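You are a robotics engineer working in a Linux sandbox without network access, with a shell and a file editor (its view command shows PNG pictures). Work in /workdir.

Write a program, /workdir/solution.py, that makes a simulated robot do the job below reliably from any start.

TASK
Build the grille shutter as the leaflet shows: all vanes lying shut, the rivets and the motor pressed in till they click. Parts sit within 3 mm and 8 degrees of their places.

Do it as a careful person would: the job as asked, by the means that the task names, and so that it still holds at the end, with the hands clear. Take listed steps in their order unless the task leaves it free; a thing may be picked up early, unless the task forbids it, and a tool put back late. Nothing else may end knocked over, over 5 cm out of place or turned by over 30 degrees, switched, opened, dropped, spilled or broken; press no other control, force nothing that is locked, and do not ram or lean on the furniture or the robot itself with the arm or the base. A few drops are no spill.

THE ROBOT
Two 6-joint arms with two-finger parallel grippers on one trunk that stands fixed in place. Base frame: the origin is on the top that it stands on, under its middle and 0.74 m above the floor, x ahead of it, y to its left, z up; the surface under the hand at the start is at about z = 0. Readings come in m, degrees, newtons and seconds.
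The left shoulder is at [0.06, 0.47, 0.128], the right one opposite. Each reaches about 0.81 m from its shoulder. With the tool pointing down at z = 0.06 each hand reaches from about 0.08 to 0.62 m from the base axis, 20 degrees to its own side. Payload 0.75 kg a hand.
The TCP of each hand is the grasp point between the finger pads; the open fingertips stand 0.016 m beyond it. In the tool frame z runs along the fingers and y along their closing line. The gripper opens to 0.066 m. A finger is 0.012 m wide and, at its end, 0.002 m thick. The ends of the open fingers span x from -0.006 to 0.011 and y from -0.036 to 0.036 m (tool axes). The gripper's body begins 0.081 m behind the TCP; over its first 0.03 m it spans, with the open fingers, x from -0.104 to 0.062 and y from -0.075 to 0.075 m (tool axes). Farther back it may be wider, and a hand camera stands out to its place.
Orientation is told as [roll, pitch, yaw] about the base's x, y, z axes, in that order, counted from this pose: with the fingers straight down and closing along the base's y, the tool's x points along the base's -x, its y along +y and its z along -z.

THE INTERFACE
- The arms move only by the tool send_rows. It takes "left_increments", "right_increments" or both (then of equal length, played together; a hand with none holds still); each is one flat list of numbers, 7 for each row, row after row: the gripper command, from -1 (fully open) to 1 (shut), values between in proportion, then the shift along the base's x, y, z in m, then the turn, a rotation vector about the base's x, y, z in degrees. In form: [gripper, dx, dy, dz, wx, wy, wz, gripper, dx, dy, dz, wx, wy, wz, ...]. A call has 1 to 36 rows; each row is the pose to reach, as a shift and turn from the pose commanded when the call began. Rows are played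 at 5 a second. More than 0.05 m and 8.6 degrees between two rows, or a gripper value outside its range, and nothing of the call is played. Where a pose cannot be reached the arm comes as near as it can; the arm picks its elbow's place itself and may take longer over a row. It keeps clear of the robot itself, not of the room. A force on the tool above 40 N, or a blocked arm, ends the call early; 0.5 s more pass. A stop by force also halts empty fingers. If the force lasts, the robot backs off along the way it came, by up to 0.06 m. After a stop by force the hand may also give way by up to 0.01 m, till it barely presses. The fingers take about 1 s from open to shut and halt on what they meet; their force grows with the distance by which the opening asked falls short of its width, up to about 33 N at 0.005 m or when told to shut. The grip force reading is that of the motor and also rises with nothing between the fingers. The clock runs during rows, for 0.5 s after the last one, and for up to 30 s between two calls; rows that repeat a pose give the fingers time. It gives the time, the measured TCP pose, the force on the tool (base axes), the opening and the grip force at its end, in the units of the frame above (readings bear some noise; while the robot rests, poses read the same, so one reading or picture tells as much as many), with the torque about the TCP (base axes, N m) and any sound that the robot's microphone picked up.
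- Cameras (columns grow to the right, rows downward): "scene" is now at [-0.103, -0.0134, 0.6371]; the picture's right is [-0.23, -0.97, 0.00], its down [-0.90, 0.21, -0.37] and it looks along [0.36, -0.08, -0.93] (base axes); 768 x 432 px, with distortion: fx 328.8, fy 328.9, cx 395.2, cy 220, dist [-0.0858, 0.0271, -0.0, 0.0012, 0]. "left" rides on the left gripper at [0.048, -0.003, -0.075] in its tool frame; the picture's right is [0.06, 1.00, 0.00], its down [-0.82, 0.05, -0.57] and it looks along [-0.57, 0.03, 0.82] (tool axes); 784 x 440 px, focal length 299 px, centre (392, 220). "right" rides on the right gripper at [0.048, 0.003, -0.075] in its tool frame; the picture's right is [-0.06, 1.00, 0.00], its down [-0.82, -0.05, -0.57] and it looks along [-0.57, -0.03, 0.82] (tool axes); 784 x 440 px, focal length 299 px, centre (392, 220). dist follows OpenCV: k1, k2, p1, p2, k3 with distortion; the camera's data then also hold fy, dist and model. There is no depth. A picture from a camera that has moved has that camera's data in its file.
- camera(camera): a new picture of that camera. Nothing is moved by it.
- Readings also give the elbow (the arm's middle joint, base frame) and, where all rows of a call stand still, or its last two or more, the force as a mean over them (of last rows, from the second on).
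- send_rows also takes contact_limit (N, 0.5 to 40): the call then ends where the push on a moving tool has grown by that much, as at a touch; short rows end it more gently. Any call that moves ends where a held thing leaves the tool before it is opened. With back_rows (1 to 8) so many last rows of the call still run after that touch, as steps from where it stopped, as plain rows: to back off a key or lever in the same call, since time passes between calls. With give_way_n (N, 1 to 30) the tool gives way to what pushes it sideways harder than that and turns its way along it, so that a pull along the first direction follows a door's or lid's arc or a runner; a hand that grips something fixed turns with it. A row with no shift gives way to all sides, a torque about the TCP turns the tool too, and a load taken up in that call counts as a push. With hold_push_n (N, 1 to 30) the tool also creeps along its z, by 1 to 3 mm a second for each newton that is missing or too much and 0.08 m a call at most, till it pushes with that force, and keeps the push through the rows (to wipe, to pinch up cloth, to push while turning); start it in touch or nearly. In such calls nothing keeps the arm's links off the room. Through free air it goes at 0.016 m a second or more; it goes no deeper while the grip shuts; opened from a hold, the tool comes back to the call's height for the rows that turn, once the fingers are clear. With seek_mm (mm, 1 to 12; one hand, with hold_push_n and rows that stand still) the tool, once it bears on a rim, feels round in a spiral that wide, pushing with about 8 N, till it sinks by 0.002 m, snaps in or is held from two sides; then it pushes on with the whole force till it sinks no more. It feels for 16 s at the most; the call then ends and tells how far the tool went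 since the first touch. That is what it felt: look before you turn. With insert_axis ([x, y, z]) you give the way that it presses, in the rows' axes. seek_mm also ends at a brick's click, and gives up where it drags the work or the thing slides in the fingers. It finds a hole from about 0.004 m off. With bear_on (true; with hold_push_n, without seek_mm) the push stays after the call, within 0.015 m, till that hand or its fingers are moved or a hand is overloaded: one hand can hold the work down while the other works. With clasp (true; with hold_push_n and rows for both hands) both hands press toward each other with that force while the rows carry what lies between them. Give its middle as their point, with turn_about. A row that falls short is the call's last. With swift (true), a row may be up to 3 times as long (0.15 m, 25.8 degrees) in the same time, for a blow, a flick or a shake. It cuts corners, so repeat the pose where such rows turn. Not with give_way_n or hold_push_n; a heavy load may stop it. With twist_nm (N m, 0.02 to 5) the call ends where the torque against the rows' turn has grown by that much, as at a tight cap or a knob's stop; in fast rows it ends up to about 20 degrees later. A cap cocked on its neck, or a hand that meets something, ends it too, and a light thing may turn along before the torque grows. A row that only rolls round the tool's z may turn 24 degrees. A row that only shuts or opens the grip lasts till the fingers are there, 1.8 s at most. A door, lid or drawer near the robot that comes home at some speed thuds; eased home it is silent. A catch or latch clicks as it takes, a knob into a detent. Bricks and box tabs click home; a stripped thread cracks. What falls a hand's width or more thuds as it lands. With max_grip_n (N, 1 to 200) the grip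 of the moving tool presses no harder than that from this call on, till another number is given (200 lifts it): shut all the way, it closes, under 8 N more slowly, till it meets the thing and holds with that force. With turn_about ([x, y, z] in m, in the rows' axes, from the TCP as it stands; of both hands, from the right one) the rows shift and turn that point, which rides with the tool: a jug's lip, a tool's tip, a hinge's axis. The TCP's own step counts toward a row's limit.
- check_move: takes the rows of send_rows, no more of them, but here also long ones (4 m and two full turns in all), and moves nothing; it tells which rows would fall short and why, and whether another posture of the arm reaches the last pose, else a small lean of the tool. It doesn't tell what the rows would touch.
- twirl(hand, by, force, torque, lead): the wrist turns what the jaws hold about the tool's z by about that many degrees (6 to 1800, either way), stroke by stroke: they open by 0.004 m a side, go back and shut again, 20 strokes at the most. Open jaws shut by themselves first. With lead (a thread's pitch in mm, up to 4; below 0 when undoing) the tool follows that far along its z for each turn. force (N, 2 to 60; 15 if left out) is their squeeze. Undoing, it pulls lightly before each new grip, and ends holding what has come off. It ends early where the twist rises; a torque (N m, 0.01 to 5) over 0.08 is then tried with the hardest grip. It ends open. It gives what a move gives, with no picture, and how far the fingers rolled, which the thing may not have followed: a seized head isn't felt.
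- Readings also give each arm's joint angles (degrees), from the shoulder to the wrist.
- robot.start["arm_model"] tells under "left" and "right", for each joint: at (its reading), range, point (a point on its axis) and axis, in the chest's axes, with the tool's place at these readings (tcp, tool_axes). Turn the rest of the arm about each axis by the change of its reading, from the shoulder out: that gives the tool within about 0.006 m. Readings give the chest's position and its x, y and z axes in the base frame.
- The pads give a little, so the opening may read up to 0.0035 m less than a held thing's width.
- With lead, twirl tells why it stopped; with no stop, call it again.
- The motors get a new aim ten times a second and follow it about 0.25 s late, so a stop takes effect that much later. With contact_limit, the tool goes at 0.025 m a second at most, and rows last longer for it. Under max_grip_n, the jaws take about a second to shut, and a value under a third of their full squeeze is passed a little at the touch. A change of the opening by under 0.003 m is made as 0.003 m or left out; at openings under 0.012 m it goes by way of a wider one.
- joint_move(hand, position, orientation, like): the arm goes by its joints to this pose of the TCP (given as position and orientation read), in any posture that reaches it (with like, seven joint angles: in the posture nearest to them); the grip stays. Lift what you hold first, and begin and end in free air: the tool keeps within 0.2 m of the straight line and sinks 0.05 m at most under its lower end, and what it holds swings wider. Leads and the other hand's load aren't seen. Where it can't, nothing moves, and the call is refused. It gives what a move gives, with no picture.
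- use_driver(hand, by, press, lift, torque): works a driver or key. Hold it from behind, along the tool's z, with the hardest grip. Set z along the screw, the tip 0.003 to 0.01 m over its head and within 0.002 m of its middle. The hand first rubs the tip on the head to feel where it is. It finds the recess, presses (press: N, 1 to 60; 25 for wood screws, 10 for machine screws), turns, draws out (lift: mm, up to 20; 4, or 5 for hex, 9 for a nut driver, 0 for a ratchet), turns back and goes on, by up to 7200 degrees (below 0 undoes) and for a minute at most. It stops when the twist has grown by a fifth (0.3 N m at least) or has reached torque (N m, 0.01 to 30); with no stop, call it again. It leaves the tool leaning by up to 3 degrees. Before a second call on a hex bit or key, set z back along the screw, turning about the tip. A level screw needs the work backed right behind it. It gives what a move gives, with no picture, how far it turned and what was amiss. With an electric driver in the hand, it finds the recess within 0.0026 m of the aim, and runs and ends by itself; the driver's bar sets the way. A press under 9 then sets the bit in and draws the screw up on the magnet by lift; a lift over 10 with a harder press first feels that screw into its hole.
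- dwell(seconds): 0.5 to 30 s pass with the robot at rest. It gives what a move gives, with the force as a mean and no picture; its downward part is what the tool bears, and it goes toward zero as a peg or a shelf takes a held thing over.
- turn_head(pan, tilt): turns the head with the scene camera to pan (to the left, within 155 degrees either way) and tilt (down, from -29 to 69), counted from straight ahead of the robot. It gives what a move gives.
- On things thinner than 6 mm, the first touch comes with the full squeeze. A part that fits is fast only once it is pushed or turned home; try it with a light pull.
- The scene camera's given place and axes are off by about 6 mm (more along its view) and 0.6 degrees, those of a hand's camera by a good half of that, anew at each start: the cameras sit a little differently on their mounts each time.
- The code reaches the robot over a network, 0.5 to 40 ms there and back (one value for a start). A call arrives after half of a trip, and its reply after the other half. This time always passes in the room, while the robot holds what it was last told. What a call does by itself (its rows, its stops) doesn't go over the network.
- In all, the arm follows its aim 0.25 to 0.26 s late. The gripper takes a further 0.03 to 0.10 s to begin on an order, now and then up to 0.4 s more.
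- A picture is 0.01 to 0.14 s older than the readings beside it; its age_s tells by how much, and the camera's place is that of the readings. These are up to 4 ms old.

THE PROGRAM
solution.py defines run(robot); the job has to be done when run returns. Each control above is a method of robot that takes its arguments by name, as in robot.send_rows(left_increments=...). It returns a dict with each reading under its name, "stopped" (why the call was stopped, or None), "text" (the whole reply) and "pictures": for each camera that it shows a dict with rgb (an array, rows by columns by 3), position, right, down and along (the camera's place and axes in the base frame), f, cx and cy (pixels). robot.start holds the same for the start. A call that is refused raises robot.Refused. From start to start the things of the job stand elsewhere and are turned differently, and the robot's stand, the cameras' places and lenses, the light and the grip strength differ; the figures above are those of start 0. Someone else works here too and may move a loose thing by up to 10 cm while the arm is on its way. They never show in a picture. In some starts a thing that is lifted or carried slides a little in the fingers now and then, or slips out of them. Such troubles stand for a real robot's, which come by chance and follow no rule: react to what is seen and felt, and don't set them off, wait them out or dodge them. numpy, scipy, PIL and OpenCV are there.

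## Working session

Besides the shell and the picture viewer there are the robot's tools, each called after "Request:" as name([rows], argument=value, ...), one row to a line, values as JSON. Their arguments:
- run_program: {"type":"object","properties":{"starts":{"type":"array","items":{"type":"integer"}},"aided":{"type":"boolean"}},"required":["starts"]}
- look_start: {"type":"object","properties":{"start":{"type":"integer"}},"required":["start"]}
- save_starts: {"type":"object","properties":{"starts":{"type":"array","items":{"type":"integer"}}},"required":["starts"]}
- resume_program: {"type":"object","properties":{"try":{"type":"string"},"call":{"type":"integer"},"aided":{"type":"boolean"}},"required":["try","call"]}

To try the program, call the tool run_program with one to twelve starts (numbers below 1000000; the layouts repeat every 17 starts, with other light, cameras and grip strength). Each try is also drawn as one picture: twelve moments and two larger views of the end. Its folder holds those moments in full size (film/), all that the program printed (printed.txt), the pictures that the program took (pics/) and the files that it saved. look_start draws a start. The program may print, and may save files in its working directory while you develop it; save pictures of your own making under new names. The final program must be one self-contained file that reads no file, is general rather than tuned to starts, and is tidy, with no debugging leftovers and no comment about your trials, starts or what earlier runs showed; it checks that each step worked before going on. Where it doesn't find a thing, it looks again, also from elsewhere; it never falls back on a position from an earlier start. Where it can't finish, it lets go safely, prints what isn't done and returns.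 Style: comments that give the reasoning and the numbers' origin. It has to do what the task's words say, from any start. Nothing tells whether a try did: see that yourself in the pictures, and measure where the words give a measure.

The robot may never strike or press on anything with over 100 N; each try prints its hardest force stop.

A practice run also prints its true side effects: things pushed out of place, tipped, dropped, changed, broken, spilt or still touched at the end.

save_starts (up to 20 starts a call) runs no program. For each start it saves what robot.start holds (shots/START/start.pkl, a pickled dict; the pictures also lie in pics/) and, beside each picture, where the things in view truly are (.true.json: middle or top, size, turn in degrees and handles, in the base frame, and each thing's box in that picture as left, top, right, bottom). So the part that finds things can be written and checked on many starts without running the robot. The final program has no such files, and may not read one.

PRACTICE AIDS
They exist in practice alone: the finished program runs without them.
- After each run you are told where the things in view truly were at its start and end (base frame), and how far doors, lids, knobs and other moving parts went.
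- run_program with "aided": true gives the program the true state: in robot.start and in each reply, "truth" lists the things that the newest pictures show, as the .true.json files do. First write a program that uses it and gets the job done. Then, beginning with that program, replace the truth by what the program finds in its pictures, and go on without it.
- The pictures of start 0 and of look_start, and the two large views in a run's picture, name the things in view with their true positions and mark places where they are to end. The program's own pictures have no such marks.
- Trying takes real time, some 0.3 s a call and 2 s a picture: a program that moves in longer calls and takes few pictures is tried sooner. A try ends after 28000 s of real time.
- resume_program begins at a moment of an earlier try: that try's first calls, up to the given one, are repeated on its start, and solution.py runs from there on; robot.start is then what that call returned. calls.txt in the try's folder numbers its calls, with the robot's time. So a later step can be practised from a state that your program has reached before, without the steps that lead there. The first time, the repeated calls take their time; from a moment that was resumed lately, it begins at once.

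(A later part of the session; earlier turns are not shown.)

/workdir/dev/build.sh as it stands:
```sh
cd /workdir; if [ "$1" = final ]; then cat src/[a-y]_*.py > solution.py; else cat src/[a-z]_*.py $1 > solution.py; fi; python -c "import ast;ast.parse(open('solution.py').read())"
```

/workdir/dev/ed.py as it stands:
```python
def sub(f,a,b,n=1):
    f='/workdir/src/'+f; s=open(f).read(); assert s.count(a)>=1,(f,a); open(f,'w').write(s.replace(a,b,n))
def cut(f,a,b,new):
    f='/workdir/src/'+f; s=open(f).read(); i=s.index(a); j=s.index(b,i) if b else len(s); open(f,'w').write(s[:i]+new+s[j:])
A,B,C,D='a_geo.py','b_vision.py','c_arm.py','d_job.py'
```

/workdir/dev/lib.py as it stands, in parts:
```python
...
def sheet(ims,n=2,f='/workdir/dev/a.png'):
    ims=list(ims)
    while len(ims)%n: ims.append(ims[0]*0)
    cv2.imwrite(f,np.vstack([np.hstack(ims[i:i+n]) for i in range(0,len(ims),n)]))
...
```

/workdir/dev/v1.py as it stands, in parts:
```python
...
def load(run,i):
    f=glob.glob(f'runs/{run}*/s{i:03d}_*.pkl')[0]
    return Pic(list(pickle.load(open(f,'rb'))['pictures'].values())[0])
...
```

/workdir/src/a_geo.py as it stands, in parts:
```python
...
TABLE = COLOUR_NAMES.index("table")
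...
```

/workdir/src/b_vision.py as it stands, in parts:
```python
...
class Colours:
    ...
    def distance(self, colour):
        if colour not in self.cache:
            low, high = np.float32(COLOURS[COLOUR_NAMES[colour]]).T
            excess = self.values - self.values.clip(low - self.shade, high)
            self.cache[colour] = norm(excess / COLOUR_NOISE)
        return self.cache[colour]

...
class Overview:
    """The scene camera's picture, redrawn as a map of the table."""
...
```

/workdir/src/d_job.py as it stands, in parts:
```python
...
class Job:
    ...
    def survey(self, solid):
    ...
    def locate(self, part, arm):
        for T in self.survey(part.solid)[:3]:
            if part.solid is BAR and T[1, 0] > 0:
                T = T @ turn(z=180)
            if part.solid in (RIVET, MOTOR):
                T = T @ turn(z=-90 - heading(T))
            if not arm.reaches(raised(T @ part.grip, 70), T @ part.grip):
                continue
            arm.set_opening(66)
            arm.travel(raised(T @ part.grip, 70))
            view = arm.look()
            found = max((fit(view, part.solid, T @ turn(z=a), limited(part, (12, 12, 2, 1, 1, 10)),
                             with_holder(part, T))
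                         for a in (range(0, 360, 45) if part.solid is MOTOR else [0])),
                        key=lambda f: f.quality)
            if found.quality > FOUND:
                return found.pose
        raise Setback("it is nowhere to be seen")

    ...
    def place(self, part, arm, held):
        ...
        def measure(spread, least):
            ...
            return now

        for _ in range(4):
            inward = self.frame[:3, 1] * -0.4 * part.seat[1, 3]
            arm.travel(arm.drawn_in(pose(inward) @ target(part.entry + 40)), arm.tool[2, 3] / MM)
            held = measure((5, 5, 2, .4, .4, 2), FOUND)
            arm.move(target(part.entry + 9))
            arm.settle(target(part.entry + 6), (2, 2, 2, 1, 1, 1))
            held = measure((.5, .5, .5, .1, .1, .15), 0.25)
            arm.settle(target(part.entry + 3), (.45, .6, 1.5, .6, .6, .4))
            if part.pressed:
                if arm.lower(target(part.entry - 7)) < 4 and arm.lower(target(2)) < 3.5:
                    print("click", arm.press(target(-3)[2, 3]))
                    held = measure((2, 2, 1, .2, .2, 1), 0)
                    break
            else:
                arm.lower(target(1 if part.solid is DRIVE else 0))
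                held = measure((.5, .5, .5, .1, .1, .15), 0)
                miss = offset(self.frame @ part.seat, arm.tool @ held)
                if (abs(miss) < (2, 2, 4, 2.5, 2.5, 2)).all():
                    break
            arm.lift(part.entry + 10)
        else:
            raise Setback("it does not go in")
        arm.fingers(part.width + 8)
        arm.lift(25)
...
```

Request:
run_program(starts=[0,7])

```text
start 0: the program ran to its end; ended at 340 s after 308 calls; force stops 0; side effects: none; picture: runs/017_start0/film.png
truly, at the start (base frame, m): shutter frame middle [0.198, -0.048, 0.015], turned -98.0 degrees; drive vane middle [0.232, 0.151, 0.009], turned -62.0 degrees; shutter vane middle [0.253, 0.254, 0.009], turned -95.0 degrees; shutter vane middle [0.057, 0.142, 0.009], turned -77.0 degrees; shutter vane middle [0.06, 0.241, 0.009], turned -112.0 degrees; keeper bar middle [0.057, -0.314, 0.006], turned -84.0 degrees; keeper bar middle [-0.001, -0.259, 0.006], turned -102.0 degrees; push rivet middle [0.227, -0.286, 0.022], turned -112.0 degrees; push rivet middle [0.211, -0.327, 0.022], turned -112.0 degrees; shutter motor middle [0.32, -0.275, 0.018], turned -75.0 degrees; leaflet middle [0.472, 0.051, 0.133], turned -93.0 degrees; rivet holder middle [0.219, -0.306, 0.013], turned -112.0 degrees; parts bin middle [0.49, 0.45, 0.063], turned -93.0 degrees
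truly, at the end (base frame, m): shutter frame middle [0.198, -0.048, 0.015], turned -98.0 degrees; drive vane middle [0.195, 0.017, 0.02], turned -98.0 degrees; shutter vane middle [0.169, -0.112, 0.02], turned -98.0 degrees; shutter vane middle [0.182, -0.025, 0.02], turned -98.0 degrees; shutter vane middle [0.175, -0.069, 0.02], turned -98.0 degrees; keeper bar middle [0.057, -0.314, 0.006], turned -84.0 degrees; keeper bar middle [0.241, -0.041, 0.026], turned -98.0 degrees; push rivet middle [0.227, -0.286, 0.022], turned -112.0 degrees; push rivet middle [0.211, -0.327, 0.022], turned -112.0 degrees; shutter motor middle [0.32, -0.275, 0.018], turned -75.0 degrees; leaflet middle [0.493, 0.074, 0.133], turned -90.0 degrees; parts bin middle [0.49, 0.45, 0.063], turned -93.0 degrees; rivet holder middle [0.219, -0.306, 0.013], turned -112.0 degrees
vane 1 [ 0.5  0.2  0.3  0.2 -0.3 -0. ]
vane 2 [-0.1  0.7  0.2 -0.3 -0.8  0.1]
vane 3 [ 0.4  0.2  0.2  0.3 -0.5 -0. ]
vane 4 [ 0.1  1.   0.1 -0.  -0.9  0. ]
far keeper bar [-0.4 -0.5 -0.3 -0.2  0.1 -0.1]
near keeper bar it is nowhere to be seen
near keeper bar it is nowhere to be seen
near keeper bar it is nowhere to be seen
calls 308 cpu 30

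start 7: the program ran to its end; ended at 317 s after 310 calls; force stops 0; side effects: sh keeper1 is still touched; picture: runs/017_start7/film.png
truly, at the start (base frame, m): shutter frame middle [0.198, -0.036, 0.015], turned -113.0 degrees; drive vane middle [0.269, 0.165, 0.009], turned -107.0 degrees; shutter vane middle [0.245, 0.28, 0.009], turned -69.0 degrees; shutter vane middle [0.09, 0.151, 0.009], turned -80.0 degrees; shutter vane middle [0.025, 0.24, 0.009], turned -80.0 degrees; keeper bar middle [0.032, -0.272, 0.006], turned -98.0 degrees; keeper bar middle [0.092, -0.277, 0.006], turned -100.0 degrees; push rivet middle [0.187, -0.29, 0.022], turned -63.0 degrees; push rivet middle [0.207, -0.329, 0.022], turned -63.0 degrees; shutter motor middle [0.293, -0.295, 0.018], turned -73.0 degrees; leaflet middle [0.471, 0.005, 0.133], turned -90.0 degrees; rivet holder middle [0.197, -0.31, 0.013], turned -63.0 degrees; parts bin middle [0.49, 0.45, 0.063], turned -93.0 degrees
truly, at the end (base frame, m): shutter frame middle [0.198, -0.038, 0.015], turned -113.0 degrees; drive vane middle [0.212, 0.026, 0.02], turned -113.0 degrees; shutter vane middle [0.188, -0.012, 0.02], turned -113.0 degrees; shutter vane middle [0.171, -0.053, 0.02], turned -113.0 degrees; shutter vane middle [0.153, -0.093, 0.02], turned -113.0 degrees; keeper bar middle [0.242, -0.043, 0.026], turned -113.0 degrees; keeper bar middle [0.127, 0.006, 0.04], turned -113.0 degrees; push rivet middle [0.187, -0.29, 0.022], turned -63.0 degrees; push rivet middle [0.207, -0.329, 0.022], turned -63.0 degrees; shutter motor middle [0.293, -0.295, 0.018], turned -73.0 degrees; parts bin middle [0.49, 0.45, 0.063], turned -93.0 degrees; rivet holder middle [0.197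, -0.31, 0.013], turned -63.0 degrees; leaflet middle [0.471, 0.005, 0.133], turned -90.0 degrees
vane 1 [-0.1  1.3  0.2 -0.  -0.7 -0. ]
vane 2 [-0.1  0.6  0.3 -0.2 -0.5  0. ]
vane 3 [ 0.3  1.   0.4 -0.5 -0.5 -0.2]
vane 4 [-0.2  0.6  0.1 -0.1 -0.5 -0.1]
far keeper bar [ 0.5  0.2 -0.5 -0.1  0.2 -0.1]
near keeper bar the frame is not where it was
calls 310 cpu 28
```

```bash
cd /workdir; grep -n "SURVEY\|CHECK\|PRINT" runs/017_start0/log.txt | cut -c1-260; tail -32 runs/017_start7/log.txt | cut -c1-200
```

```text
5:  SURVEY 6 frame [('0.86', 166.0, -51.0, -98)]
48:  SURVEY 41 frame [('0.86', 166.0, -51.0, -98)]
91:  SURVEY 76 drive vane [('0.95', 208.0, 153.0, -60), ('0.44', 365.0, -505.0, 0)]
128:PRINT vane 1 [ 0.5  0.2  0.3  0.2 -0.3 -0. ]
131:  SURVEY 112 vane [('0.96', 44.0, 152.0, -75), ('0.88', 58.0, 252.0, -112), ('0.84', 246.0, 265.0, -98), ('0.42', 9.0, -4.0, 0), ('0.41', -95.0, 286.0, -180), ('0.40', -99.0, -346.0, -180)]
172:PRINT vane 2 [-0.1  0.7  0.2 -0.3 -0.8  0.1]
175:  SURVEY 152 vane [('0.89', 58.0, 252.0, -112), ('0.84', 246.0, 265.0, -98), ('0.60', 178.0, -17.0, -98), ('0.42', 9.0, -6.0, 0), ('0.41', -95.0, 286.0, -180), ('0.40', -99.0, -346.0, -180)]
212:PRINT vane 3 [ 0.4  0.2  0.2  0.3 -0.5 -0. ]
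215:  SURVEY 188 vane [('0.85', 246.0, 265.0, -98), ('0.47', 172.0, -59.0, -98), ('0.42', 9.0, -6.0, 0), ('0.41', -95.0, 284.0, -180), ('0.40', -99.0, -346.0, -180), ('0.40', -97.0, 94.0, -180)]
249:PRINT vane 4 [ 0.1  1.   0.1 -0.  -0.9  0. ]
252:  SURVEY 221 keeper bar [('0.83', -10.0, -268.0, -105), ('0.71', 50.0, -322.0, -82), ('0.44', 372.0, -84.0, -90), ('0.38', 418.0, 258.0, -165), ('0.36', 418.0, -166.0, -15), ('0.35', 388.0, 188.0, -98)]
316:PRINT far keeper bar [-0.4 -0.5 -0.3 -0.2  0.1 -0.1]
319:  SURVEY 281 keeper bar [('0.71', 50.0, -322.0, -82), ('0.57', 250.0, -48.0, -98), ('0.44', 372.0, -84.0, -90), ('0.38', 418.0, 258.0, -165), ('0.37', 418.0, -166.0, -15), ('0.35', 388.0, 188.0, -98)]
320:  CHECK right hand would fall short: row 9 (row 9: the arm would meet the robot's body; short by 0.003 m and 0.0 degrees; no clear posture reaches the last pose from here; it does with the tool turned by [-9.
325:PRINT near keeper bar it is nowhere to be seen
329:  SURVEY 291 keeper bar [('0.70', 50.0, -322.0, -82), ('0.57', 250.0, -48.0, -98), ('0.45', 380.0, -78.0, -90), ('0.37', 418.0, 264.0, -165), ('0.36', 418.0, -158.0, -15), ('0.35', 390.0, 194.0, -98)]
330:  CHECK right hand would fall short: row 9 (row 9: the arm would meet the robot's body; short by 0.004 m and 0.0 degrees; no clear posture reaches the last pose from here; it does with the tool turned by [-9.
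335:PRINT near keeper bar it is nowhere to be seen
339:  SURVEY 301 keeper bar [('0.71', 50.0, -322.0, -82), ('0.57', 250.0, -48.0, -98), ('0.45', 390.0, -70.0, -90), ('0.36', 418.0, 272.0, -165), ('0.34', 396.0, 230.0, -90), ('0.33', 418.0, -150.0, -7)]
340:  CHECK right hand would fall short: row 9 (row 9: the arm would meet the robot's body; short by 0.004 m and 0.0 degrees; no clear posture reaches the last pose from here; it does with the tool turned by [-9.
345:PRINT near keeper bar it is nowhere to be seen
   F95 pic284 in_hand<measure<place keeper bar q0.99 d [ 0.01  0.01 -0.01 -0.03  0.04  0.01] at [224.6  -35.95  19.81] -111.4
   F96 pic284 measure<place frame q0.96 d [-0.45  0.1   0.22  0.    0.01  0.01] at [160.94 -26.51   0.03] -111.4
c285 t289 r fingers<place 3 [222.8 -40.6  37.8] [-0.1 -0.5 68.7] F [-0.1, -0.5, 1.5] w24.1 0.1 
c286 t290 r follow<move<lift 4 [223.1 -40.2  62.5] [-0.1 -0.1 68.9] F [0.3, 0.6, -4.2] w24.1 0.1 
c287 t291 r follow<move<lift 3 [223.4 -41.6  81.5] [-0.1 -0.1 69. ] F [0.4, 0.1, -2.5] w65.9 0.0 
c288 t292 r rest<place 1 [223.5 -41.5  81.8] [-0.1 -0.1 69. ] F [0.4, 1.7, -3.4] w65.9 0.1 
   F97 pic289 place frame q1.00 d [ 0.41  0.35  0.24  0.   -0.22  0.12] at [161.12 -27.02   0.28] -111.3
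   F98 pic289 place keeper bar q1.00 d [ 0.5   0.21 -0.51 -0.13  0.25 -0.12] at [224.36 -35.98  19.39] -111.4
PRINT far keeper bar [ 0.5  0.2 -0.5 -0.1  0.2 -0.1]
c290 t296 r follow<move<travel 17 [ 258.4 -363.2  203.5] [ 0.2 -0.5 -0.1] F [4.2, 2.6, 1.2] w65.9 0.1 
c291 t297 r rest<travel<park 1 [ 258.4 -363.2  203.5] [ 0.2 -0.5 -0.1] F [3.8, 3.5, 2.5] w65.9 0.0 
  SURVEY 292 keeper bar [('0.75', 82.0, -268.0, -98), ('0.58', 242.0, -42.0, -112), ('0.48', 364.0, -120.0, -90), ('0.43', 418.0, 216.0, -165), ('0.37', 364.0, 134.0, -90), ('0.37', 418.0, -204.0, -15
c294 t302 r follow<move<travel 16 [  82.3 -272.1   89.3] [-0.1  0.5 82.5] F [0.0, 0.9, 2.1] w65.9 0.1 
c295 t303 r rest<travel<locate 1 [  82.  -272.3   88.6] [-0.1  0.5 82.5] F [0.6, 0.0, 3.2] w65.9 0.2 
c296 t304 r rest<travel<locate 1 [  82.  -272.4   88.5] [-0.1  0.5 82.5] F [0.1, -0.1, 2.4] w65.9 0.1 
   F99 pic297 locate<fetch keeper bar q1.00 d [ 6.62  0.79 -0.22 -0.04 -0.03 -0.68] at [  81.92 -274.66   -0.22] -98.2
c298 t305 r follow<move<fetch 2 [  80.7 -281.1   40.8] [ 0.   0.5 81.7] F [-1.8, 0.3, 2.3] w35.8 0.1 
c299 t305 r follow<settle<fetch 1 [  81.1 -279.7   37.4] [ 0.1 -0.2 81.7] F [-1.4, 0.3, 2.6] w35.8 0.0 
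   F100 pic300 fetch keeper bar q1.00 d [ 0.34  0.48 -0.01 -0.02  0.    0.02] at [  82.35 -275.07   -0.23] -98.2
c301 t307 r follow<move<fetch 3 [  81.4 -280.1   18.5] [ 0.1  0.3 81.5] F [-0.5, 0.5, 2.8] w35.8 0.2 
c302 t308 r fingers<fetch 3 [  81.6 -280.7   17.2] [ 0.1  0.6 81.5] F [-1.2, -1.3, 3.9] w15.1 33.1 
c303 t310 r follow<move<lift 7 [  82.6 -279.    73.8] [ 0.1  0.3 81.6] F [-1.6, 0.1, -4.6] w15.1 33.3 
   F101 pic304 in_hand<fetch keeper bar q0.99 d [-0.05 -0.02 -0.04 -0.07  0.15 -0.03] at [  83.42 -273.24   56.33] -98.1
c305 t314 r follow<move<travel 17 [128.9  -5.6  83.9] [-0.3  1.1 68.6] F [2.3, 9.2, -1.1] w15.1 32.9 
c306 t315 r rest<travel<place 1 [128.9  -5.7  84. ] [-0.3  1.1 68.6] F [1.6, 9.3, -1.5] w15.1 32.1 
   F102 pic307 in_hand<measure<place keeper bar q0.99 d [-0.04  0.01  0.    0.   -0.13 -0.02] at [131.01  -0.5   66.51] -111.2
   F103 pic307 measure<place frame q0.98 d [ 0.44 -0.23 -0.39  0.09 -0.02 -0.05] at [160.75 -27.35  -0.11] -111.3
c308 t316 r follow<move<place 2 [104.9   2.5  55.4] [-0.3  0.9 68.5] F [0.7, -0.3, 2.1] w15.1 33.1 
c309 t317 r follow<settle<place 1 [105.8   4.2  50.6] [-0.3  0.2 68.6] F [1.2, 0.6, 1.4] w15.1 33.2 
   F104 pic310 in_hand<measure<place keeper bar q0.98 d [-0.07 -0.   -0.09 -0.11  0.05 -0.01] at [108.05   9.72  33.04] -111.2
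   F105 pic310 measure<place frame q0.00 d [0. 0. 0. 0. 0. 0.] at [160.75 -27.35  -0.11] -111.3
PRINT near keeper bar the frame is not where it was
```

View /workdir/runs/017_start0/film.png

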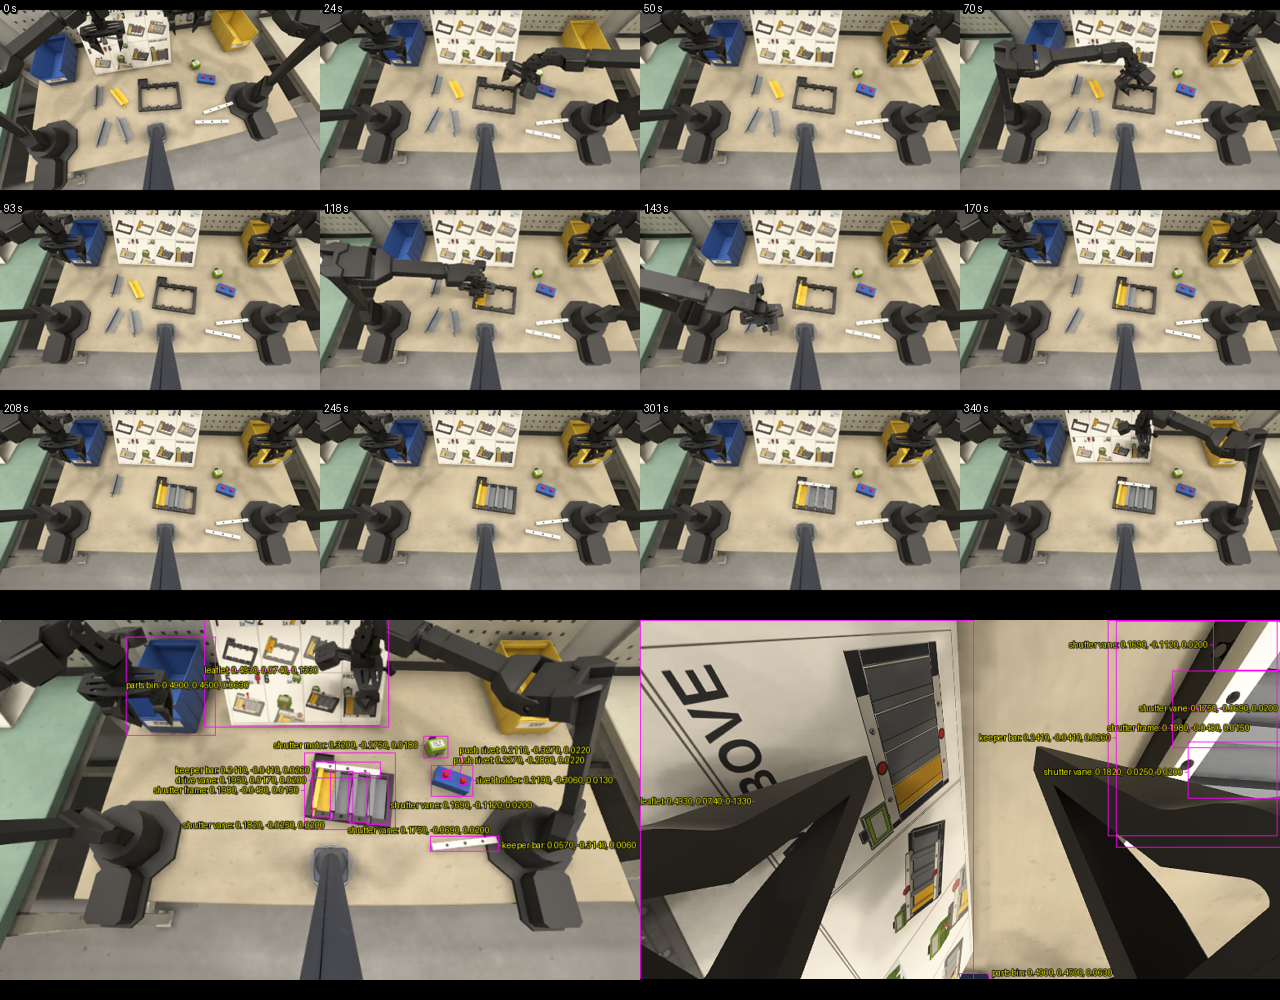

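```bash
cd /workdir; python - <<'E'
exec(open('dev/ed.py').read())
sub(D,"held = measure((.5, .5, .5, .1, .1, .15), 0.25)","held = measure((.5, .5, .5, .1, .1, .15), 0)")
sub(D,"self.survey(part.solid)[:3]","self.survey(part.solid)[:1]")
E
sh dev/build.sh
```

```text
(no output)
```

Request:
run_program(starts=[7])

```text
start 7: the program ran to its end; ended at 443 s after 429 calls; force stops 0; side effects: none; picture: runs/018_start7/film.png
truly, at the start (base frame, m): shutter frame middle [0.198, -0.036, 0.015], turned -113.0 degrees; drive vane middle [0.269, 0.165, 0.009], turned -107.0 degrees; shutter vane middle [0.245, 0.28, 0.009], turned -69.0 degrees; shutter vane middle [0.09, 0.151, 0.009], turned -80.0 degrees; shutter vane middle [0.025, 0.24, 0.009], turned -80.0 degrees; keeper bar middle [0.032, -0.272, 0.006], turned -98.0 degrees; keeper bar middle [0.092, -0.277, 0.006], turned -100.0 degrees; push rivet middle [0.187, -0.29, 0.022], turned -63.0 degrees; push rivet middle [0.207, -0.329, 0.022], turned -63.0 degrees; shutter motor middle [0.293, -0.295, 0.018], turned -73.0 degrees; leaflet middle [0.471, 0.005, 0.133], turned -90.0 degrees; rivet holder middle [0.197, -0.31, 0.013], turned -63.0 degrees; parts bin middle [0.49, 0.45, 0.063], turned -93.0 degrees
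truly, at the end (base frame, m): shutter frame middle [0.197, -0.036, 0.015], turned -114.0 degrees; drive vane middle [0.212, 0.028, 0.02], turned -114.0 degrees; shutter vane middle [0.188, -0.009, 0.02], turned -114.0 degrees; shutter vane middle [0.17, -0.05, 0.02], turned -114.0 degrees; shutter vane middle [0.151, -0.09, 0.02], turned -114.0 degrees; keeper bar middle [0.24, -0.041, 0.026], turned -114.0 degrees; keeper bar middle [0.128, 0.01, 0.026], turned -114.0 degrees; push rivet middle [0.128, 0.01, 0.028], turned -85.0 degrees; push rivet middle [0.241, -0.041, 0.028], turned -84.0 degrees; shutter motor middle [0.297, 0.006, 0.022], turned -115.0 degrees; leaflet middle [0.471, 0.005, 0.133], turned -90.0 degrees; parts bin middle [0.49, 0.45, 0.063], turned -93.0 degrees; rivet holder middle [0.197, -0.309, 0.013], turned -63.0 degrees
vane 1 [-0.4  1.3  0.5 -0.4 -0.6 -0.2]
vane 2 [-0.2  1.   0.1  0.4 -0.3 -0. ]
vane 3 [-0.3  0.1  0.6  0.2 -0.5 -0.1]
vane 4 [ 0.1  0.7  0.2 -0.2 -0.4 -0.4]
far keeper bar [-0.4 -0.5 -0.4  0.4  0.2 -0. ]
near keeper bar [ 0.3 -0.1  0.3  0.  -0.   0.1]
click False
far rivet [-0.2  0.7 -1.3 -0.3 -0.1 -0. ]
click False
near rivet [-0.1  0.3 -0.4 -0.1 -0.1  0. ]
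click False
motor [ 0.  -0.7 -0.5 -0.7  0.2 -0.7]
calls 429 cpu 38
```

```bash
cd /workdir; awk '/PRINT near keeper/{p=1} p' runs/018_start7/log.txt | cut -c1-190 | head -75
```

```text
PRINT near keeper bar [ 0.3 -0.1  0.3  0.  -0.   0.1]
c301 t316 r follow<move<travel 23 [ 260.  -362.1  203.7] [ 0.4 -0.4 -0.3] F [3.7, 1.4, 1.7] w66.1 0.1 
c302 t317 r rest<travel<park 1 [ 259.8 -362.2  203.6] [ 0.4 -0.4 -0.3] F [2.9, 1.6, 2.9] w66.1 0.0 
  SURVEY 303 rivet [('0.43', 194.0, -320.0, -172), ('0.43', 174.0, -282.0, -172)]
c305 t320 r follow<move<travel 8 [ 200.1 -319.6  114. ] [-0.1  0.2 -0. ] F [-0.1, -1.1, 1.8] w66.1 0.0 
c306 t321 r rest<travel<locate 1 [ 200.  -319.7  113.9] [-0.1  0.3 -0. ] F [0.3, -0.1, 2.6] w66.1 0.1 
   F104 pic307 locate<fetch rivet q1.00 d [ 3.06  5.86 -1.07  0.02 -0.21 -0.  ] at [ 199.86 -323.06   24.93] -90.0
c308 t322 r follow<move<fetch 2 [ 201.  -323.2   66.7] [-0.1 -0.  -0.2] F [0.7, 0.4, 2.2] w36.0 0.2 
c309 t323 r follow<settle<fetch 1 [ 201.5 -322.8   62.1] [ 0.2 -0.3  0.2] F [-1.2, 0.3, 2.8] w36.0 0.1 
   F105 pic310 fetch rivet q1.00 d [-0.07 -0.42  1.21 -0.14  0.11  0.  ] at [ 199.44 -322.99   26.14] -90.0
c311 t324 r follow<move<fetch 3 [ 200.5 -323.    45.1] [-0.2  0.2  0.2] F [-1.2, 0.8, 3.0] w36.0 0.0 
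c312 t325 r follow<settle<fetch 1 [ 201.  -323.6   44. ] [ 0.1  0.4 -0.2] F [-0.2, 0.4, 1.8] w36.0 0.1 
c313 t325 r follow<settle<fetch 1 [ 204.6 -322.    43.7] [ 0.2 -0.2 -0. ] F [0.2, 1.1, -1.7] w36.0 0.1 
c314 t326 r follow<settle<fetch 1 [ 202.6 -323.2   44.2] [-0.   0.5  0. ] F [-2.3, -1.8, -2.1] w36.0 0.0 
c315 t328 r fingers<fetch 3 [ 203.2 -323.    45.2] [-0.2  0.5  0. ] F [-2.4, -2.5, 0.1] w14.6 33.0 
c316 t330 r follow<move<lift 7 [ 202.5 -323.1   99.2] [ 0.2  0.3 -0. ] F [0.3, 0.5, -3.1] w14.6 32.9 
   F106 pic317 in_hand<fetch rivet q0.90 d [ 0.02  0.46 -0.65 -0.77  0.39  0.  ] at [ 199.29 -323.01   79.49] -90.0
c318 t333 r follow<move<travel 16 [201.6 -26.1 109.3] [ -0.1  -0.5 -20.8] F [-1.7, -6.5, -1.6] w14.6 33.0 
c319 t334 r rest<travel<place 1 [201.6 -26.1 109.3] [ -0.1  -0.5 -20.8] F [-1.4, -6.9, -0.2] w14.6 33.0 
   F107 pic320 in_hand<measure<place rivet q0.93 d [ 0.02  0.15 -0.28 -0.33 -0.07  0.  ] at [198.93 -25.14  89.22] -110.8
   F108 pic320 measure<place frame q0.93 d [-0.48 -0.01  0.23 -0.03  0.14 -0.08] at [161.06 -25.24  -0.42] -111.2
c321 t335 r follow<move<place 2 [229.2 -34.1  80.6] [  0.1  -0.8 -21.6] F [-0.3, -0.3, 2.3] w14.6 33.3 
c322 t336 r follow<settle<place 1 [228.7 -35.9  76.7] [ -0.1  -0.8 -21.5] F [0.7, 0.9, 2.3] w14.6 33.2 
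c323 t337 r follow<settle<place 1 [227.5 -36.2  76.6] [ -0.4  -0.6 -21.2] F [0.1, -0.8, 1.0] w14.6 33.6 
   F109 pic324 in_hand<measure<place rivet q0.88 d [-0.05  0.06 -0.1   0.13  0.24  0.  ] at [224.99 -35.4   56.42] -111.2
   F110 pic324 measure<place frame q1.00 d [-0.2   0.08  0.25  0.04  0.02  0.04] at [161.21 -25.08  -0.17] -111.2
c325 t338 r follow<settle<place 1 [224.8 -32.7  78.2] [ -0.4  -0.5 -20.7] F [-1.9, -4.8, -0.8] w14.6 33.3 
c326 t338 r follow<settle<place 1 [225.6 -35.3  73.2] [ -0.5  -1.1 -21.2] F [1.6, 2.4, 1.8] w14.6 32.9 
c327 t339 r follow<settle<place 1 [226.9 -34.   75.3] [ -0.3  -1.  -21.2] F [-2.1, -4.1, -0.3] w14.6 33.5 
c328 t340 r follow<lower<place 3 [226.3 -33.8  65.9] [ -0.3  -0.7 -21.4] F [-0.3, 1.0, 2.1] w14.6 32.7 
c329 t342 r follow<lower<place 4 [227.  -35.6  53.4] [ -0.8  -0.8 -21.2] F [-1.2, 0.7, 2.5] w14.6 32.9 
c330 t343 r press<place 3 [226.5 -35.7  51.8] [ -0.7  -0.7 -21.1] F [1.3, 0.4, 9.3] w14.6 33.1 
c331 t344 r press<place 3 [226.4 -36.   51.6] [ -0.8  -0.6 -21.2] F [-1.0, -1.4, 14.2] w14.6 32.4 
c332 t345 r press<place 3 [226.7 -36.2  50.6] [ -0.9  -0.5 -21.3] F [-0.4, -2.6, 17.6] w14.6 32.8 {'heard': 'snap'}
c333 t346 r press<place 3 [226.8 -36.2  50.4] [ -1.   -0.1 -21.6] F [0.7, 2.1, 23.6] w14.6 32.7 
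c334 t347 r press<place 3 [226.6 -35.9  48.8] [ -1.2   0.2 -21.8] F [1.2, -0.5, 23.8] w14.6 33.1 
c335 t348 r press<place 2 [226.6 -36.   48.9] [ -1.2   0.2 -21.9] F [-1.0, -2.7, 4.3] w14.6 33.0 
PRINT click False
   F111 pic336 in_hand<measure<place rivet q0.73 d [0.1  0.75 1.14 0.13 0.04 0.  ] at [224.34 -35.62  29.92] -111.9
   F112 pic336 measure<place frame q0.96 d [ 1.59 -0.5   0.11  0.04  0.   -0.4 ] at [160.17 -26.39  -0.06] -111.6
c337 t350 r fingers<place 3 [226.8 -35.5  48.9] [ -1.    0.2 -21.9] F [0.2, 0.6, -0.8] w24.5 0.1 
c338 t351 r follow<move<lift 4 [227.  -34.7  70.4] [ -1.    0.3 -22.1] F [1.0, 1.7, -3.8] w24.5 0.1 
c339 t352 r follow<move<lift 3 [227.4 -34.1  89.3] [ -1.    0.3 -22.1] F [0.3, 0.9, -3.6] w66.1 0.1 
c340 t353 r rest<place 1 [227.5 -34.1  89.6] [ -1.    0.3 -22.1] F [0.4, 2.1, -3.0] w66.1 0.0 
   F113 pic341 place frame q0.99 d [-0.02  0.11 -0.19  0.    0.04  0.01] at [160.28 -26.41  -0.25] -111.6
   F114 pic341 place rivet q1.00 d [-0.16  0.66 -1.3  -0.29 -0.09 -0.  ] at [223.97 -35.37  30.38] -111.6
PRINT far rivet [-0.2  0.7 -1.3 -0.3 -0.1 -0. ]
c342 t357 r follow<move<travel 17 [ 258.  -362.6  203.7] [-0.1 -0.6 -0.4] F [2.8, 2.4, 0.8] w66.1 0.1 
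c343 t358 r rest<travel<park 1 [ 257.9 -362.6  203.6] [-0.1 -0.5 -0.4] F [4.2, 2.8, 0.7] w66.1 0.1 
  SURVEY 344 rivet [('0.60', 232.0, -40.0, -172), ('0.43', 174.0, -282.0, -172)]
c346 t362 r follow<move<travel 12 [ 179.  -280.3  114.4] [-0.2  0.2 -0. ] F [-0.2, -0.1, 2.1] w66.1 0.1 
c347 t363 r rest<travel<locate 1 [ 178.9 -280.3  114.3] [-0.2  0.2 -0. ] F [1.3, 0.0, 2.5] w66.1 0.0 
   F115 pic348 locate<fetch rivet q1.00 d [ 2.85  4.14 -0.82  0.01 -0.16 -0.  ] at [ 178.14 -284.85   25.18] -90.0
c349 t364 r follow<move<fetch 2 [ 181.5 -283.8   64. ] [-0.3  0.4 -0.1] F [-0.5, 0.4, 1.4] w36.0 0.1 
   F116 pic350 fetch rivet q1.00 d [-0.08 -0.41  0.56 -0.04 -0.01 -0.  ] at [ 177.73 -284.76   25.74] -90.0
c351 t365 r follow<move<fetch 3 [ 179.8 -284.5   44.5] [-0.2  0.4  0.2] F [-0.7, 0.1, 2.5] w36.0 0.0 
c352 t366 r follow<settle<fetch 1 [ 180.7 -284.6   43.4] [-0.4  0.1  0.2] F [1.0, -0.4, 2.4] w36.0 0.0 
c353 t366 r follow<settle<fetch 1 [ 181.2 -283.7   44. ] [-0.3  0.1  0.2] F [-1.6, -3.4, -0.7] w36.0 0.0 
c354 t367 r follow<settle<fetch 1 [ 180.9 -284.5   44.4] [-0.6  0.3 -0.2] F [-1.6, -2.9, -1.2] w36.0 0.1 
c355 t369 r fingers<fetch 3 [ 181.1 -284.    44.6] [-0.5  0.3 -0.2] F [-2.0, -1.7, 0.9] w14.6 32.9 
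c356 t371 r follow<move<lift 7 [ 179.9 -283.4   99.5] [0.2 0.3 0.2] F [0.5, 0.0, -3.3] w14.6 33.2 
   F117 pic357 in_hand<fetch rivet q0.94 d [ 0.02  0.53 -0.24 -1.06  0.43 -0.  ] at [ 177.05 -283.33   80.35] -89.6
c358 t375 r follow<move<travel 17 [132.4  -0.3 108. ] [ -0.3  -1.  -21.7] F [1.4, 9.7, 0.1] w14.6 32.7 
c359 t375 r rest<travel<place 1 [132.4  -0.4 108. ] [ -0.2  -1.  -21.7] F [1.9, 8.1, -0.6] w14.6 32.8 
   F118 pic360 in_hand<measure<place rivet q0.91 d [ 0.03  0.15 -0.28 -0.32 -0.09  0.  ] at [130.3    0.32  88.51] -111.5
   F119 pic360 measure<place frame q0.95 d [ 0.04 -0.24  0.05 -0.35  0.19 -0.02] at [160.05 -26.36  -0.2 ] -111.6
c361 t376 r follow<move<place 2 [110.5  11.   81.9] [  0.1  -1.2 -21.5] F [-0.2, 0.9, 1.7] w14.6 33.1 
c362 t377 r follow<settle<place 1 [110.7  10.   78. ] [  0.1  -1.2 -21.6] F [-0.2, 0.7, 2.9] w14.6 33.1 
   F120 pic363 in_hand<measure<place rivet q0.89 d [ 0.02  0.08 -0.15 -0.04 -0.08  0.  ] at [108.69  10.79  58.43] -111.4
   F121 pic363 measure<place frame q0.98 d [ 0.07  0.19 -0.19 -0.01 -0.04 -0.01] at [160.19 -26.5   -0.39] -111.6
c364 t378 r follow<settle<place 1 [110.2   8.6  74.2] [  0.   -1.2 -21.7] F [1.2, 0.6, 1.5] w14.6 32.7 
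c365 t379 r follow<settle<place 1 [110.1   8.4  72.9] [  0.1  -1.2 -22.1] F [0.5, -1.2, 2.1] w14.6 32.8 
c366 t380 r follow<settle<place 1 [108.2  10.4  76.4] [  0.   -0.6 -22.1] F [-1.0, -7.9, -0.2] w14.6 32.7 
c367 t380 r follow<settle<place 1 [109.1   8.5  73.3] [ -0.2  -1.  -21.8] F [0.2, 2.3, 2.0] w14.6 33.0 
c368 t381 r follow<settle<place 1 [109.7   8.4  72.8] [ -0.1  -1.2 -21.7] F [-0.7, -1.5, 1.4] w14.6 32.4 
```

```bash
cd /workdir; grep heard runs/018_start7/log.txt | cut -c1-190; awk '/PRINT near rivet/{p=1} p' runs/018_start7/log.txt | cut -c1-190 | grep -v "settle<\|rest<"
```

```text
c332 t345 r press<place 3 [226.7 -36.2  50.6] [ -0.9  -0.5 -21.3] F [-0.4, -2.6, 17.6] w14.6 32.8 {'heard': 'snap'}
c379 t391 r press<place 3 [110.3   8.7  49.6] [ -0.6  -0.5 -22.3] F [0.4, 3.2, 18.3] w14.6 32.9 {'heard': 'snap'}
c420 t435 r press<place 3 [275.6  15.8  37.1] [ -0.1   0.5 -23. ] F [2.6, 1.3, 22.9] w43.0 33.2 {'heard': 'snap'}
PRINT near rivet [-0.1  0.3 -0.4 -0.1 -0.1  0. ]
c390 t405 r follow<move<travel 21 [ 257.7 -360.7  202.1] [-0.3 -0.5 -0.4] F [0.6, 1.2, 0.4] w66.1 0.1 
  SURVEY 392 motor [('0.40', 276.0, -290.0, 105), ('0.31', 352.0, -173.0, -98)]
c394 t410 r follow<move<travel 12 [ 277.9 -290.3  103.7] [-0.1  0.3  0.5] F [0.5, -1.4, 2.6] w66.1 0.0 
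   F126 pic396 locate<fetch motor q0.94 d [-3.14  3.14  0.63  0.33  0.14 19.15] at [ 278.79 -287.35    0.63] -70.8
   F127 pic396 locate<fetch motor q0.94 d [ -0.02   4.44   0.63   0.36   0.04 -25.82] at [ 278.78 -287.33    0.63] -70.8
   F128 pic396 locate<fetch motor q0.33 d [10.34 -1.02 -1.25 -0.03  2.24 19.14] at [ 285.99 -291.5    -1.25] 19.1
   F129 pic396 locate<fetch motor q0.32 d [  6.5   -8.23  -1.29   0.37   2.22 -25.59] at [ 286.07 -291.71   -1.29] 19.4
   F130 pic396 locate<fetch motor q0.82 d [ 3.13 -3.16  0.83 -0.45 -0.12 19.13] at [ 278.81 -287.36    0.83] 109.1
   F131 pic396 locate<fetch motor q0.81 d [ -0.01  -4.45   0.83  -0.46   0.03 -25.84] at [ 278.81 -287.34    0.83] 109.2
   F132 pic396 locate<fetch motor q0.37 d [-6.46 -9.61 -0.67  0.24 -2.3  18.9 ] at [ 282.11 -280.87   -0.67] -161.1
   F133 pic396 locate<fetch motor q0.37 d [-11.3   -2.18  -0.75  -0.52  -2.33 -26.07] at [ 282.1  -280.96   -0.75] -161.1
c397 t413 r follow<move<fetch 3 [ 280.8 -284.9   65. ] [-0.2  0.  18.7] F [-0.1, 0.3, 1.0] w66.1 0.2 
   F134 pic400 fetch motor q0.89 d [ 0.34  0.19  0.2   0.16 -0.07 -0.09] at [ 279.09 -287.61    0.83] -70.9
c401 t416 r follow<move<fetch 4 [ 282.7 -286.3   35.2] [-0.3 -0.4 19.2] F [-0.2, 1.4, 1.8] w66.1 0.1 
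c403 t418 r fingers<fetch 3 [ 282.  -286.9   33.8] [-0.2  0.  18.8] F [0.1, 0.1, 3.6] w43.0 33.1 
c404 t420 r follow<move<lift 7 [ 284.6 -287.6   89.1] [-0.2 -0.2 18.9] F [0.6, 0.2, -3.4] w43.0 33.0 
   F135 pic405 in_hand<fetch motor q0.90 d [-0.13  0.07 -0.13  0.18  0.03 -0.11] at [ 282.   -288.53   56.  ] -71.0
c406 t424 r follow<move<travel 16 [241.1  29.8  91.5] [  0.2   1.  -22.2] F [-4.2, -9.8, -2.0] w43.0 32.9 
   F136 pic408 in_hand<measure<place motor q0.83 d [-0.03  0.03 -0.03 -0.11  0.06  0.07] at [238.04  31.46  58.38] -112.1
   F137 pic408 measure<place frame q0.92 d [-0.68  0.14  0.6   0.08  0.05 -0.14] at [160.4  -24.39   0.45] -112.5
c409 t426 r follow<move<place 2 [278.5  15.   59.2] [  0.    0.8 -23.2] F [-0.7, -3.3, 0.9] w43.0 33.0 
   F138 pic411 in_hand<measure<place motor q0.88 d [ 0.05 -0.25  0.02 -0.49 -0.1  -0.02] at [271.02  16.96  22.76] -112.4
   F139 pic411 measure<place frame q0.62 d [-0.25 -0.14 -0.03 -0.   -0.01  0.05] at [160.37 -24.1    0.42] -112.4
c413 t429 r follow<lower<place 3 [275.3  15.9  45.4] [ -0.1   0.1 -22.5] F [0.6, 0.2, 2.5] w43.0 32.7 
c414 t430 r follow<lower<place 1 [276.3  15.   41.9] [ -0.1  -0.3 -22.5] F [-0.8, -4.7, 0.6] w43.0 32.7 
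c415 t430 r follow<lower<place 1 [276.3  16.5  41.8] [ -0.1  -0.2 -22.5] F [-4.3, -10.5, -0.5] w43.0 33.2 
c416 t431 r follow<lower<place 1 [275.4  15.8  38.6] [ -0.2   0.  -22.6] F [1.8, 4.2, 4.1] w43.0 32.8 
c417 t432 r press<place 3 [275.3  15.8  38.5] [  0.    0.  -22.6] F [3.0, 3.4, 8.3] w43.0 32.7 
c418 t433 r press<place 3 [275.3  15.7  38.3] [  0.    0.2 -22.7] F [3.2, 4.9, 13.4] w43.0 32.7 
c419 t434 r press<place 3 [275.4  15.8  38.1] [ -0.1   0.4 -22.9] F [4.0, 4.3, 17.5] w43.0 33.5 
c420 t435 r press<place 3 [275.6  15.8  37.1] [ -0.1   0.5 -23. ] F [2.6, 1.3, 22.9] w43.0 33.2 {'heard': 'snap'}
c421 t437 r press<place 3 [275.5  15.8  36.9] [ -0.1   0.8 -23.1] F [2.2, -0.2, 28.3] w43.0 33.2 
c422 t438 r press<place 3 [275.5  15.8  36.9] [ -0.1   0.8 -23.1] F [3.5, 4.0, 32.5] w43.0 32.7 
c423 t439 r press<place 2 [275.6  15.8  37. ] [ -0.1   0.8 -23.1] F [0.1, 2.2, 10.3] w43.0 32.5 
PRINT click False
   F140 pic424 in_hand<measure<place motor q0.94 d [0.   0.   0.14 0.42 0.06 0.06] at [272.31  17.28   4.12] -112.9
   F141 pic424 measure<place frame q0.59 d [ 0.14 -0.65 -0.18  0.01 -0.03  0.07] at [159.71 -23.99   0.23] -112.3
c425 t440 r fingers<place 3 [276.1  16.7  35. ] [  0.2   0.8 -23.1] F [0.4, 0.9, 2.4] w52.0 0.0 
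c426 t441 r follow<move<lift 4 [276.8  18.   57.4] [  0.1   0.8 -23.2] F [1.1, 1.5, -3.4] w52.0 0.1 
c427 t443 r follow<move<lift 3 [277.6  19.9  73.2] [  0.1   0.9 -23.2] F [0.9, 0.8, -2.8] w66.1 0.0 
   F142 pic429 place frame q0.58 d [-0.27  0.93  0.    0.01 -0.02  0.1 ] at [160.67 -24.08   0.24] -112.2
   F143 pic429 place motor q0.97 d [ 0.05 -0.68 -0.51 -0.74  0.17 -0.67] at [272.22  17.75   4.21] -112.9
PRINT motor [ 0.  -0.7 -0.5 -0.7  0.2 -0.7]
```

View /workdir/runs/018_start7/film.png

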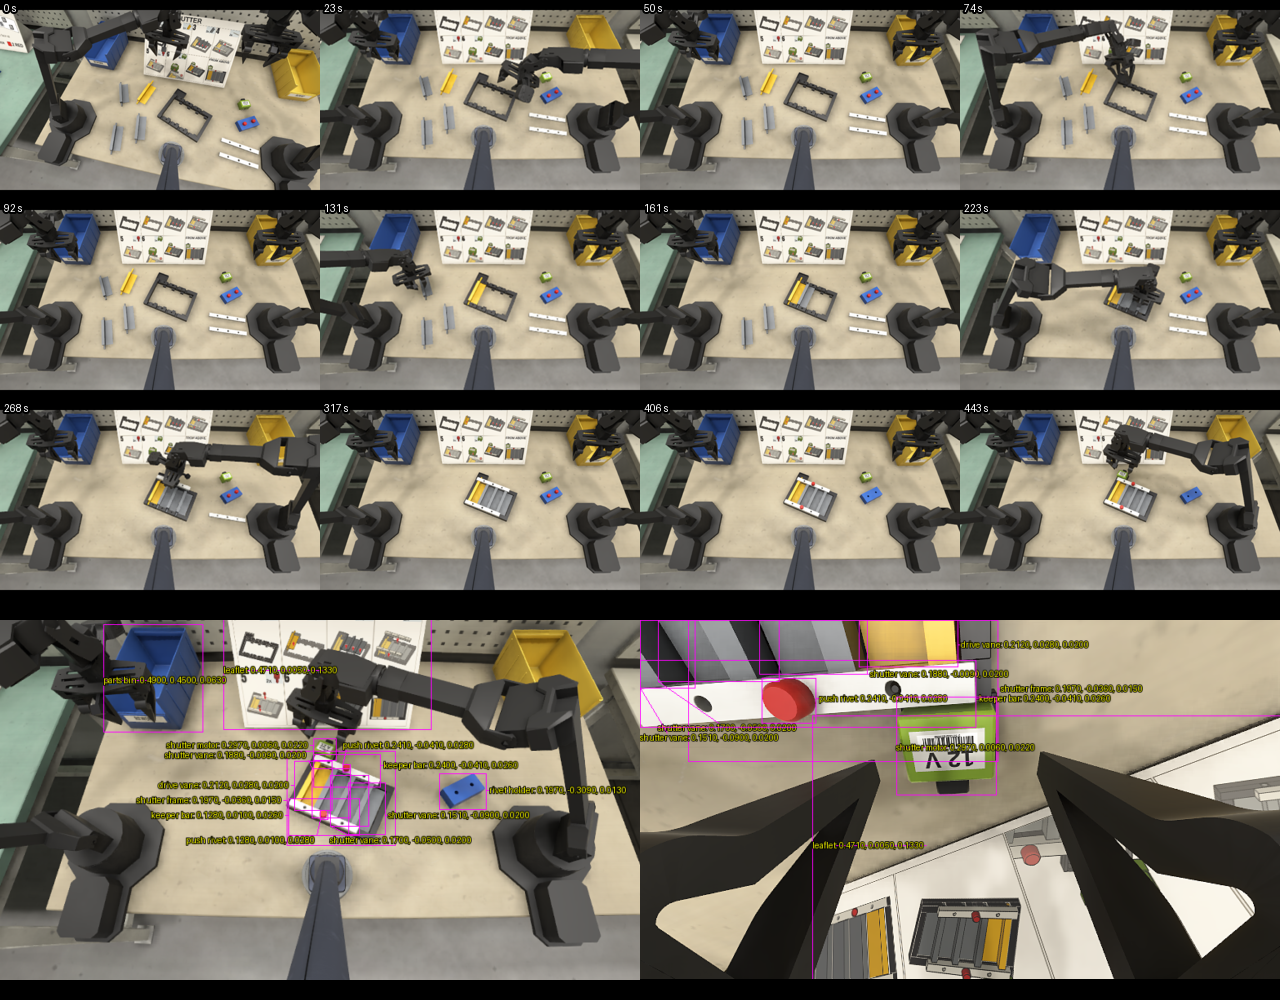

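```bash
cd /workdir; cp -r src dev/src_v2
ls runs/018_start7/pics | head -5; cat > dev/h1.py <<'E'
exec(open('/workdir/dev/lib.py').read())
ims=[]
for d in ['017_start0','018_start7']+[x.split('/')[-1] for x in sorted(glob.glob('/workdir/runs/015*'))]:
    f=sorted(glob.glob(f'/workdir/runs/{d}/pics/*scene.png'))[2]
    p=json.load(open(f[:-4]+'.json')); p['rgb']=cv2.imread(f)[...,::-1].copy()
    o=Overview(p,0); dist=o.colours.distance(TABLE)
    im=np.dstack([(dist<t)*255 for t in (0.5,1.0,1.5)]).astype(np.uint8)
    ims.append(im[::-1,::-1])
sheet(ims,3)
E
python dev/h1.py
```

```text
000_left.json
000_left.png
000_right.json
000_right.png
000_scene.json
```

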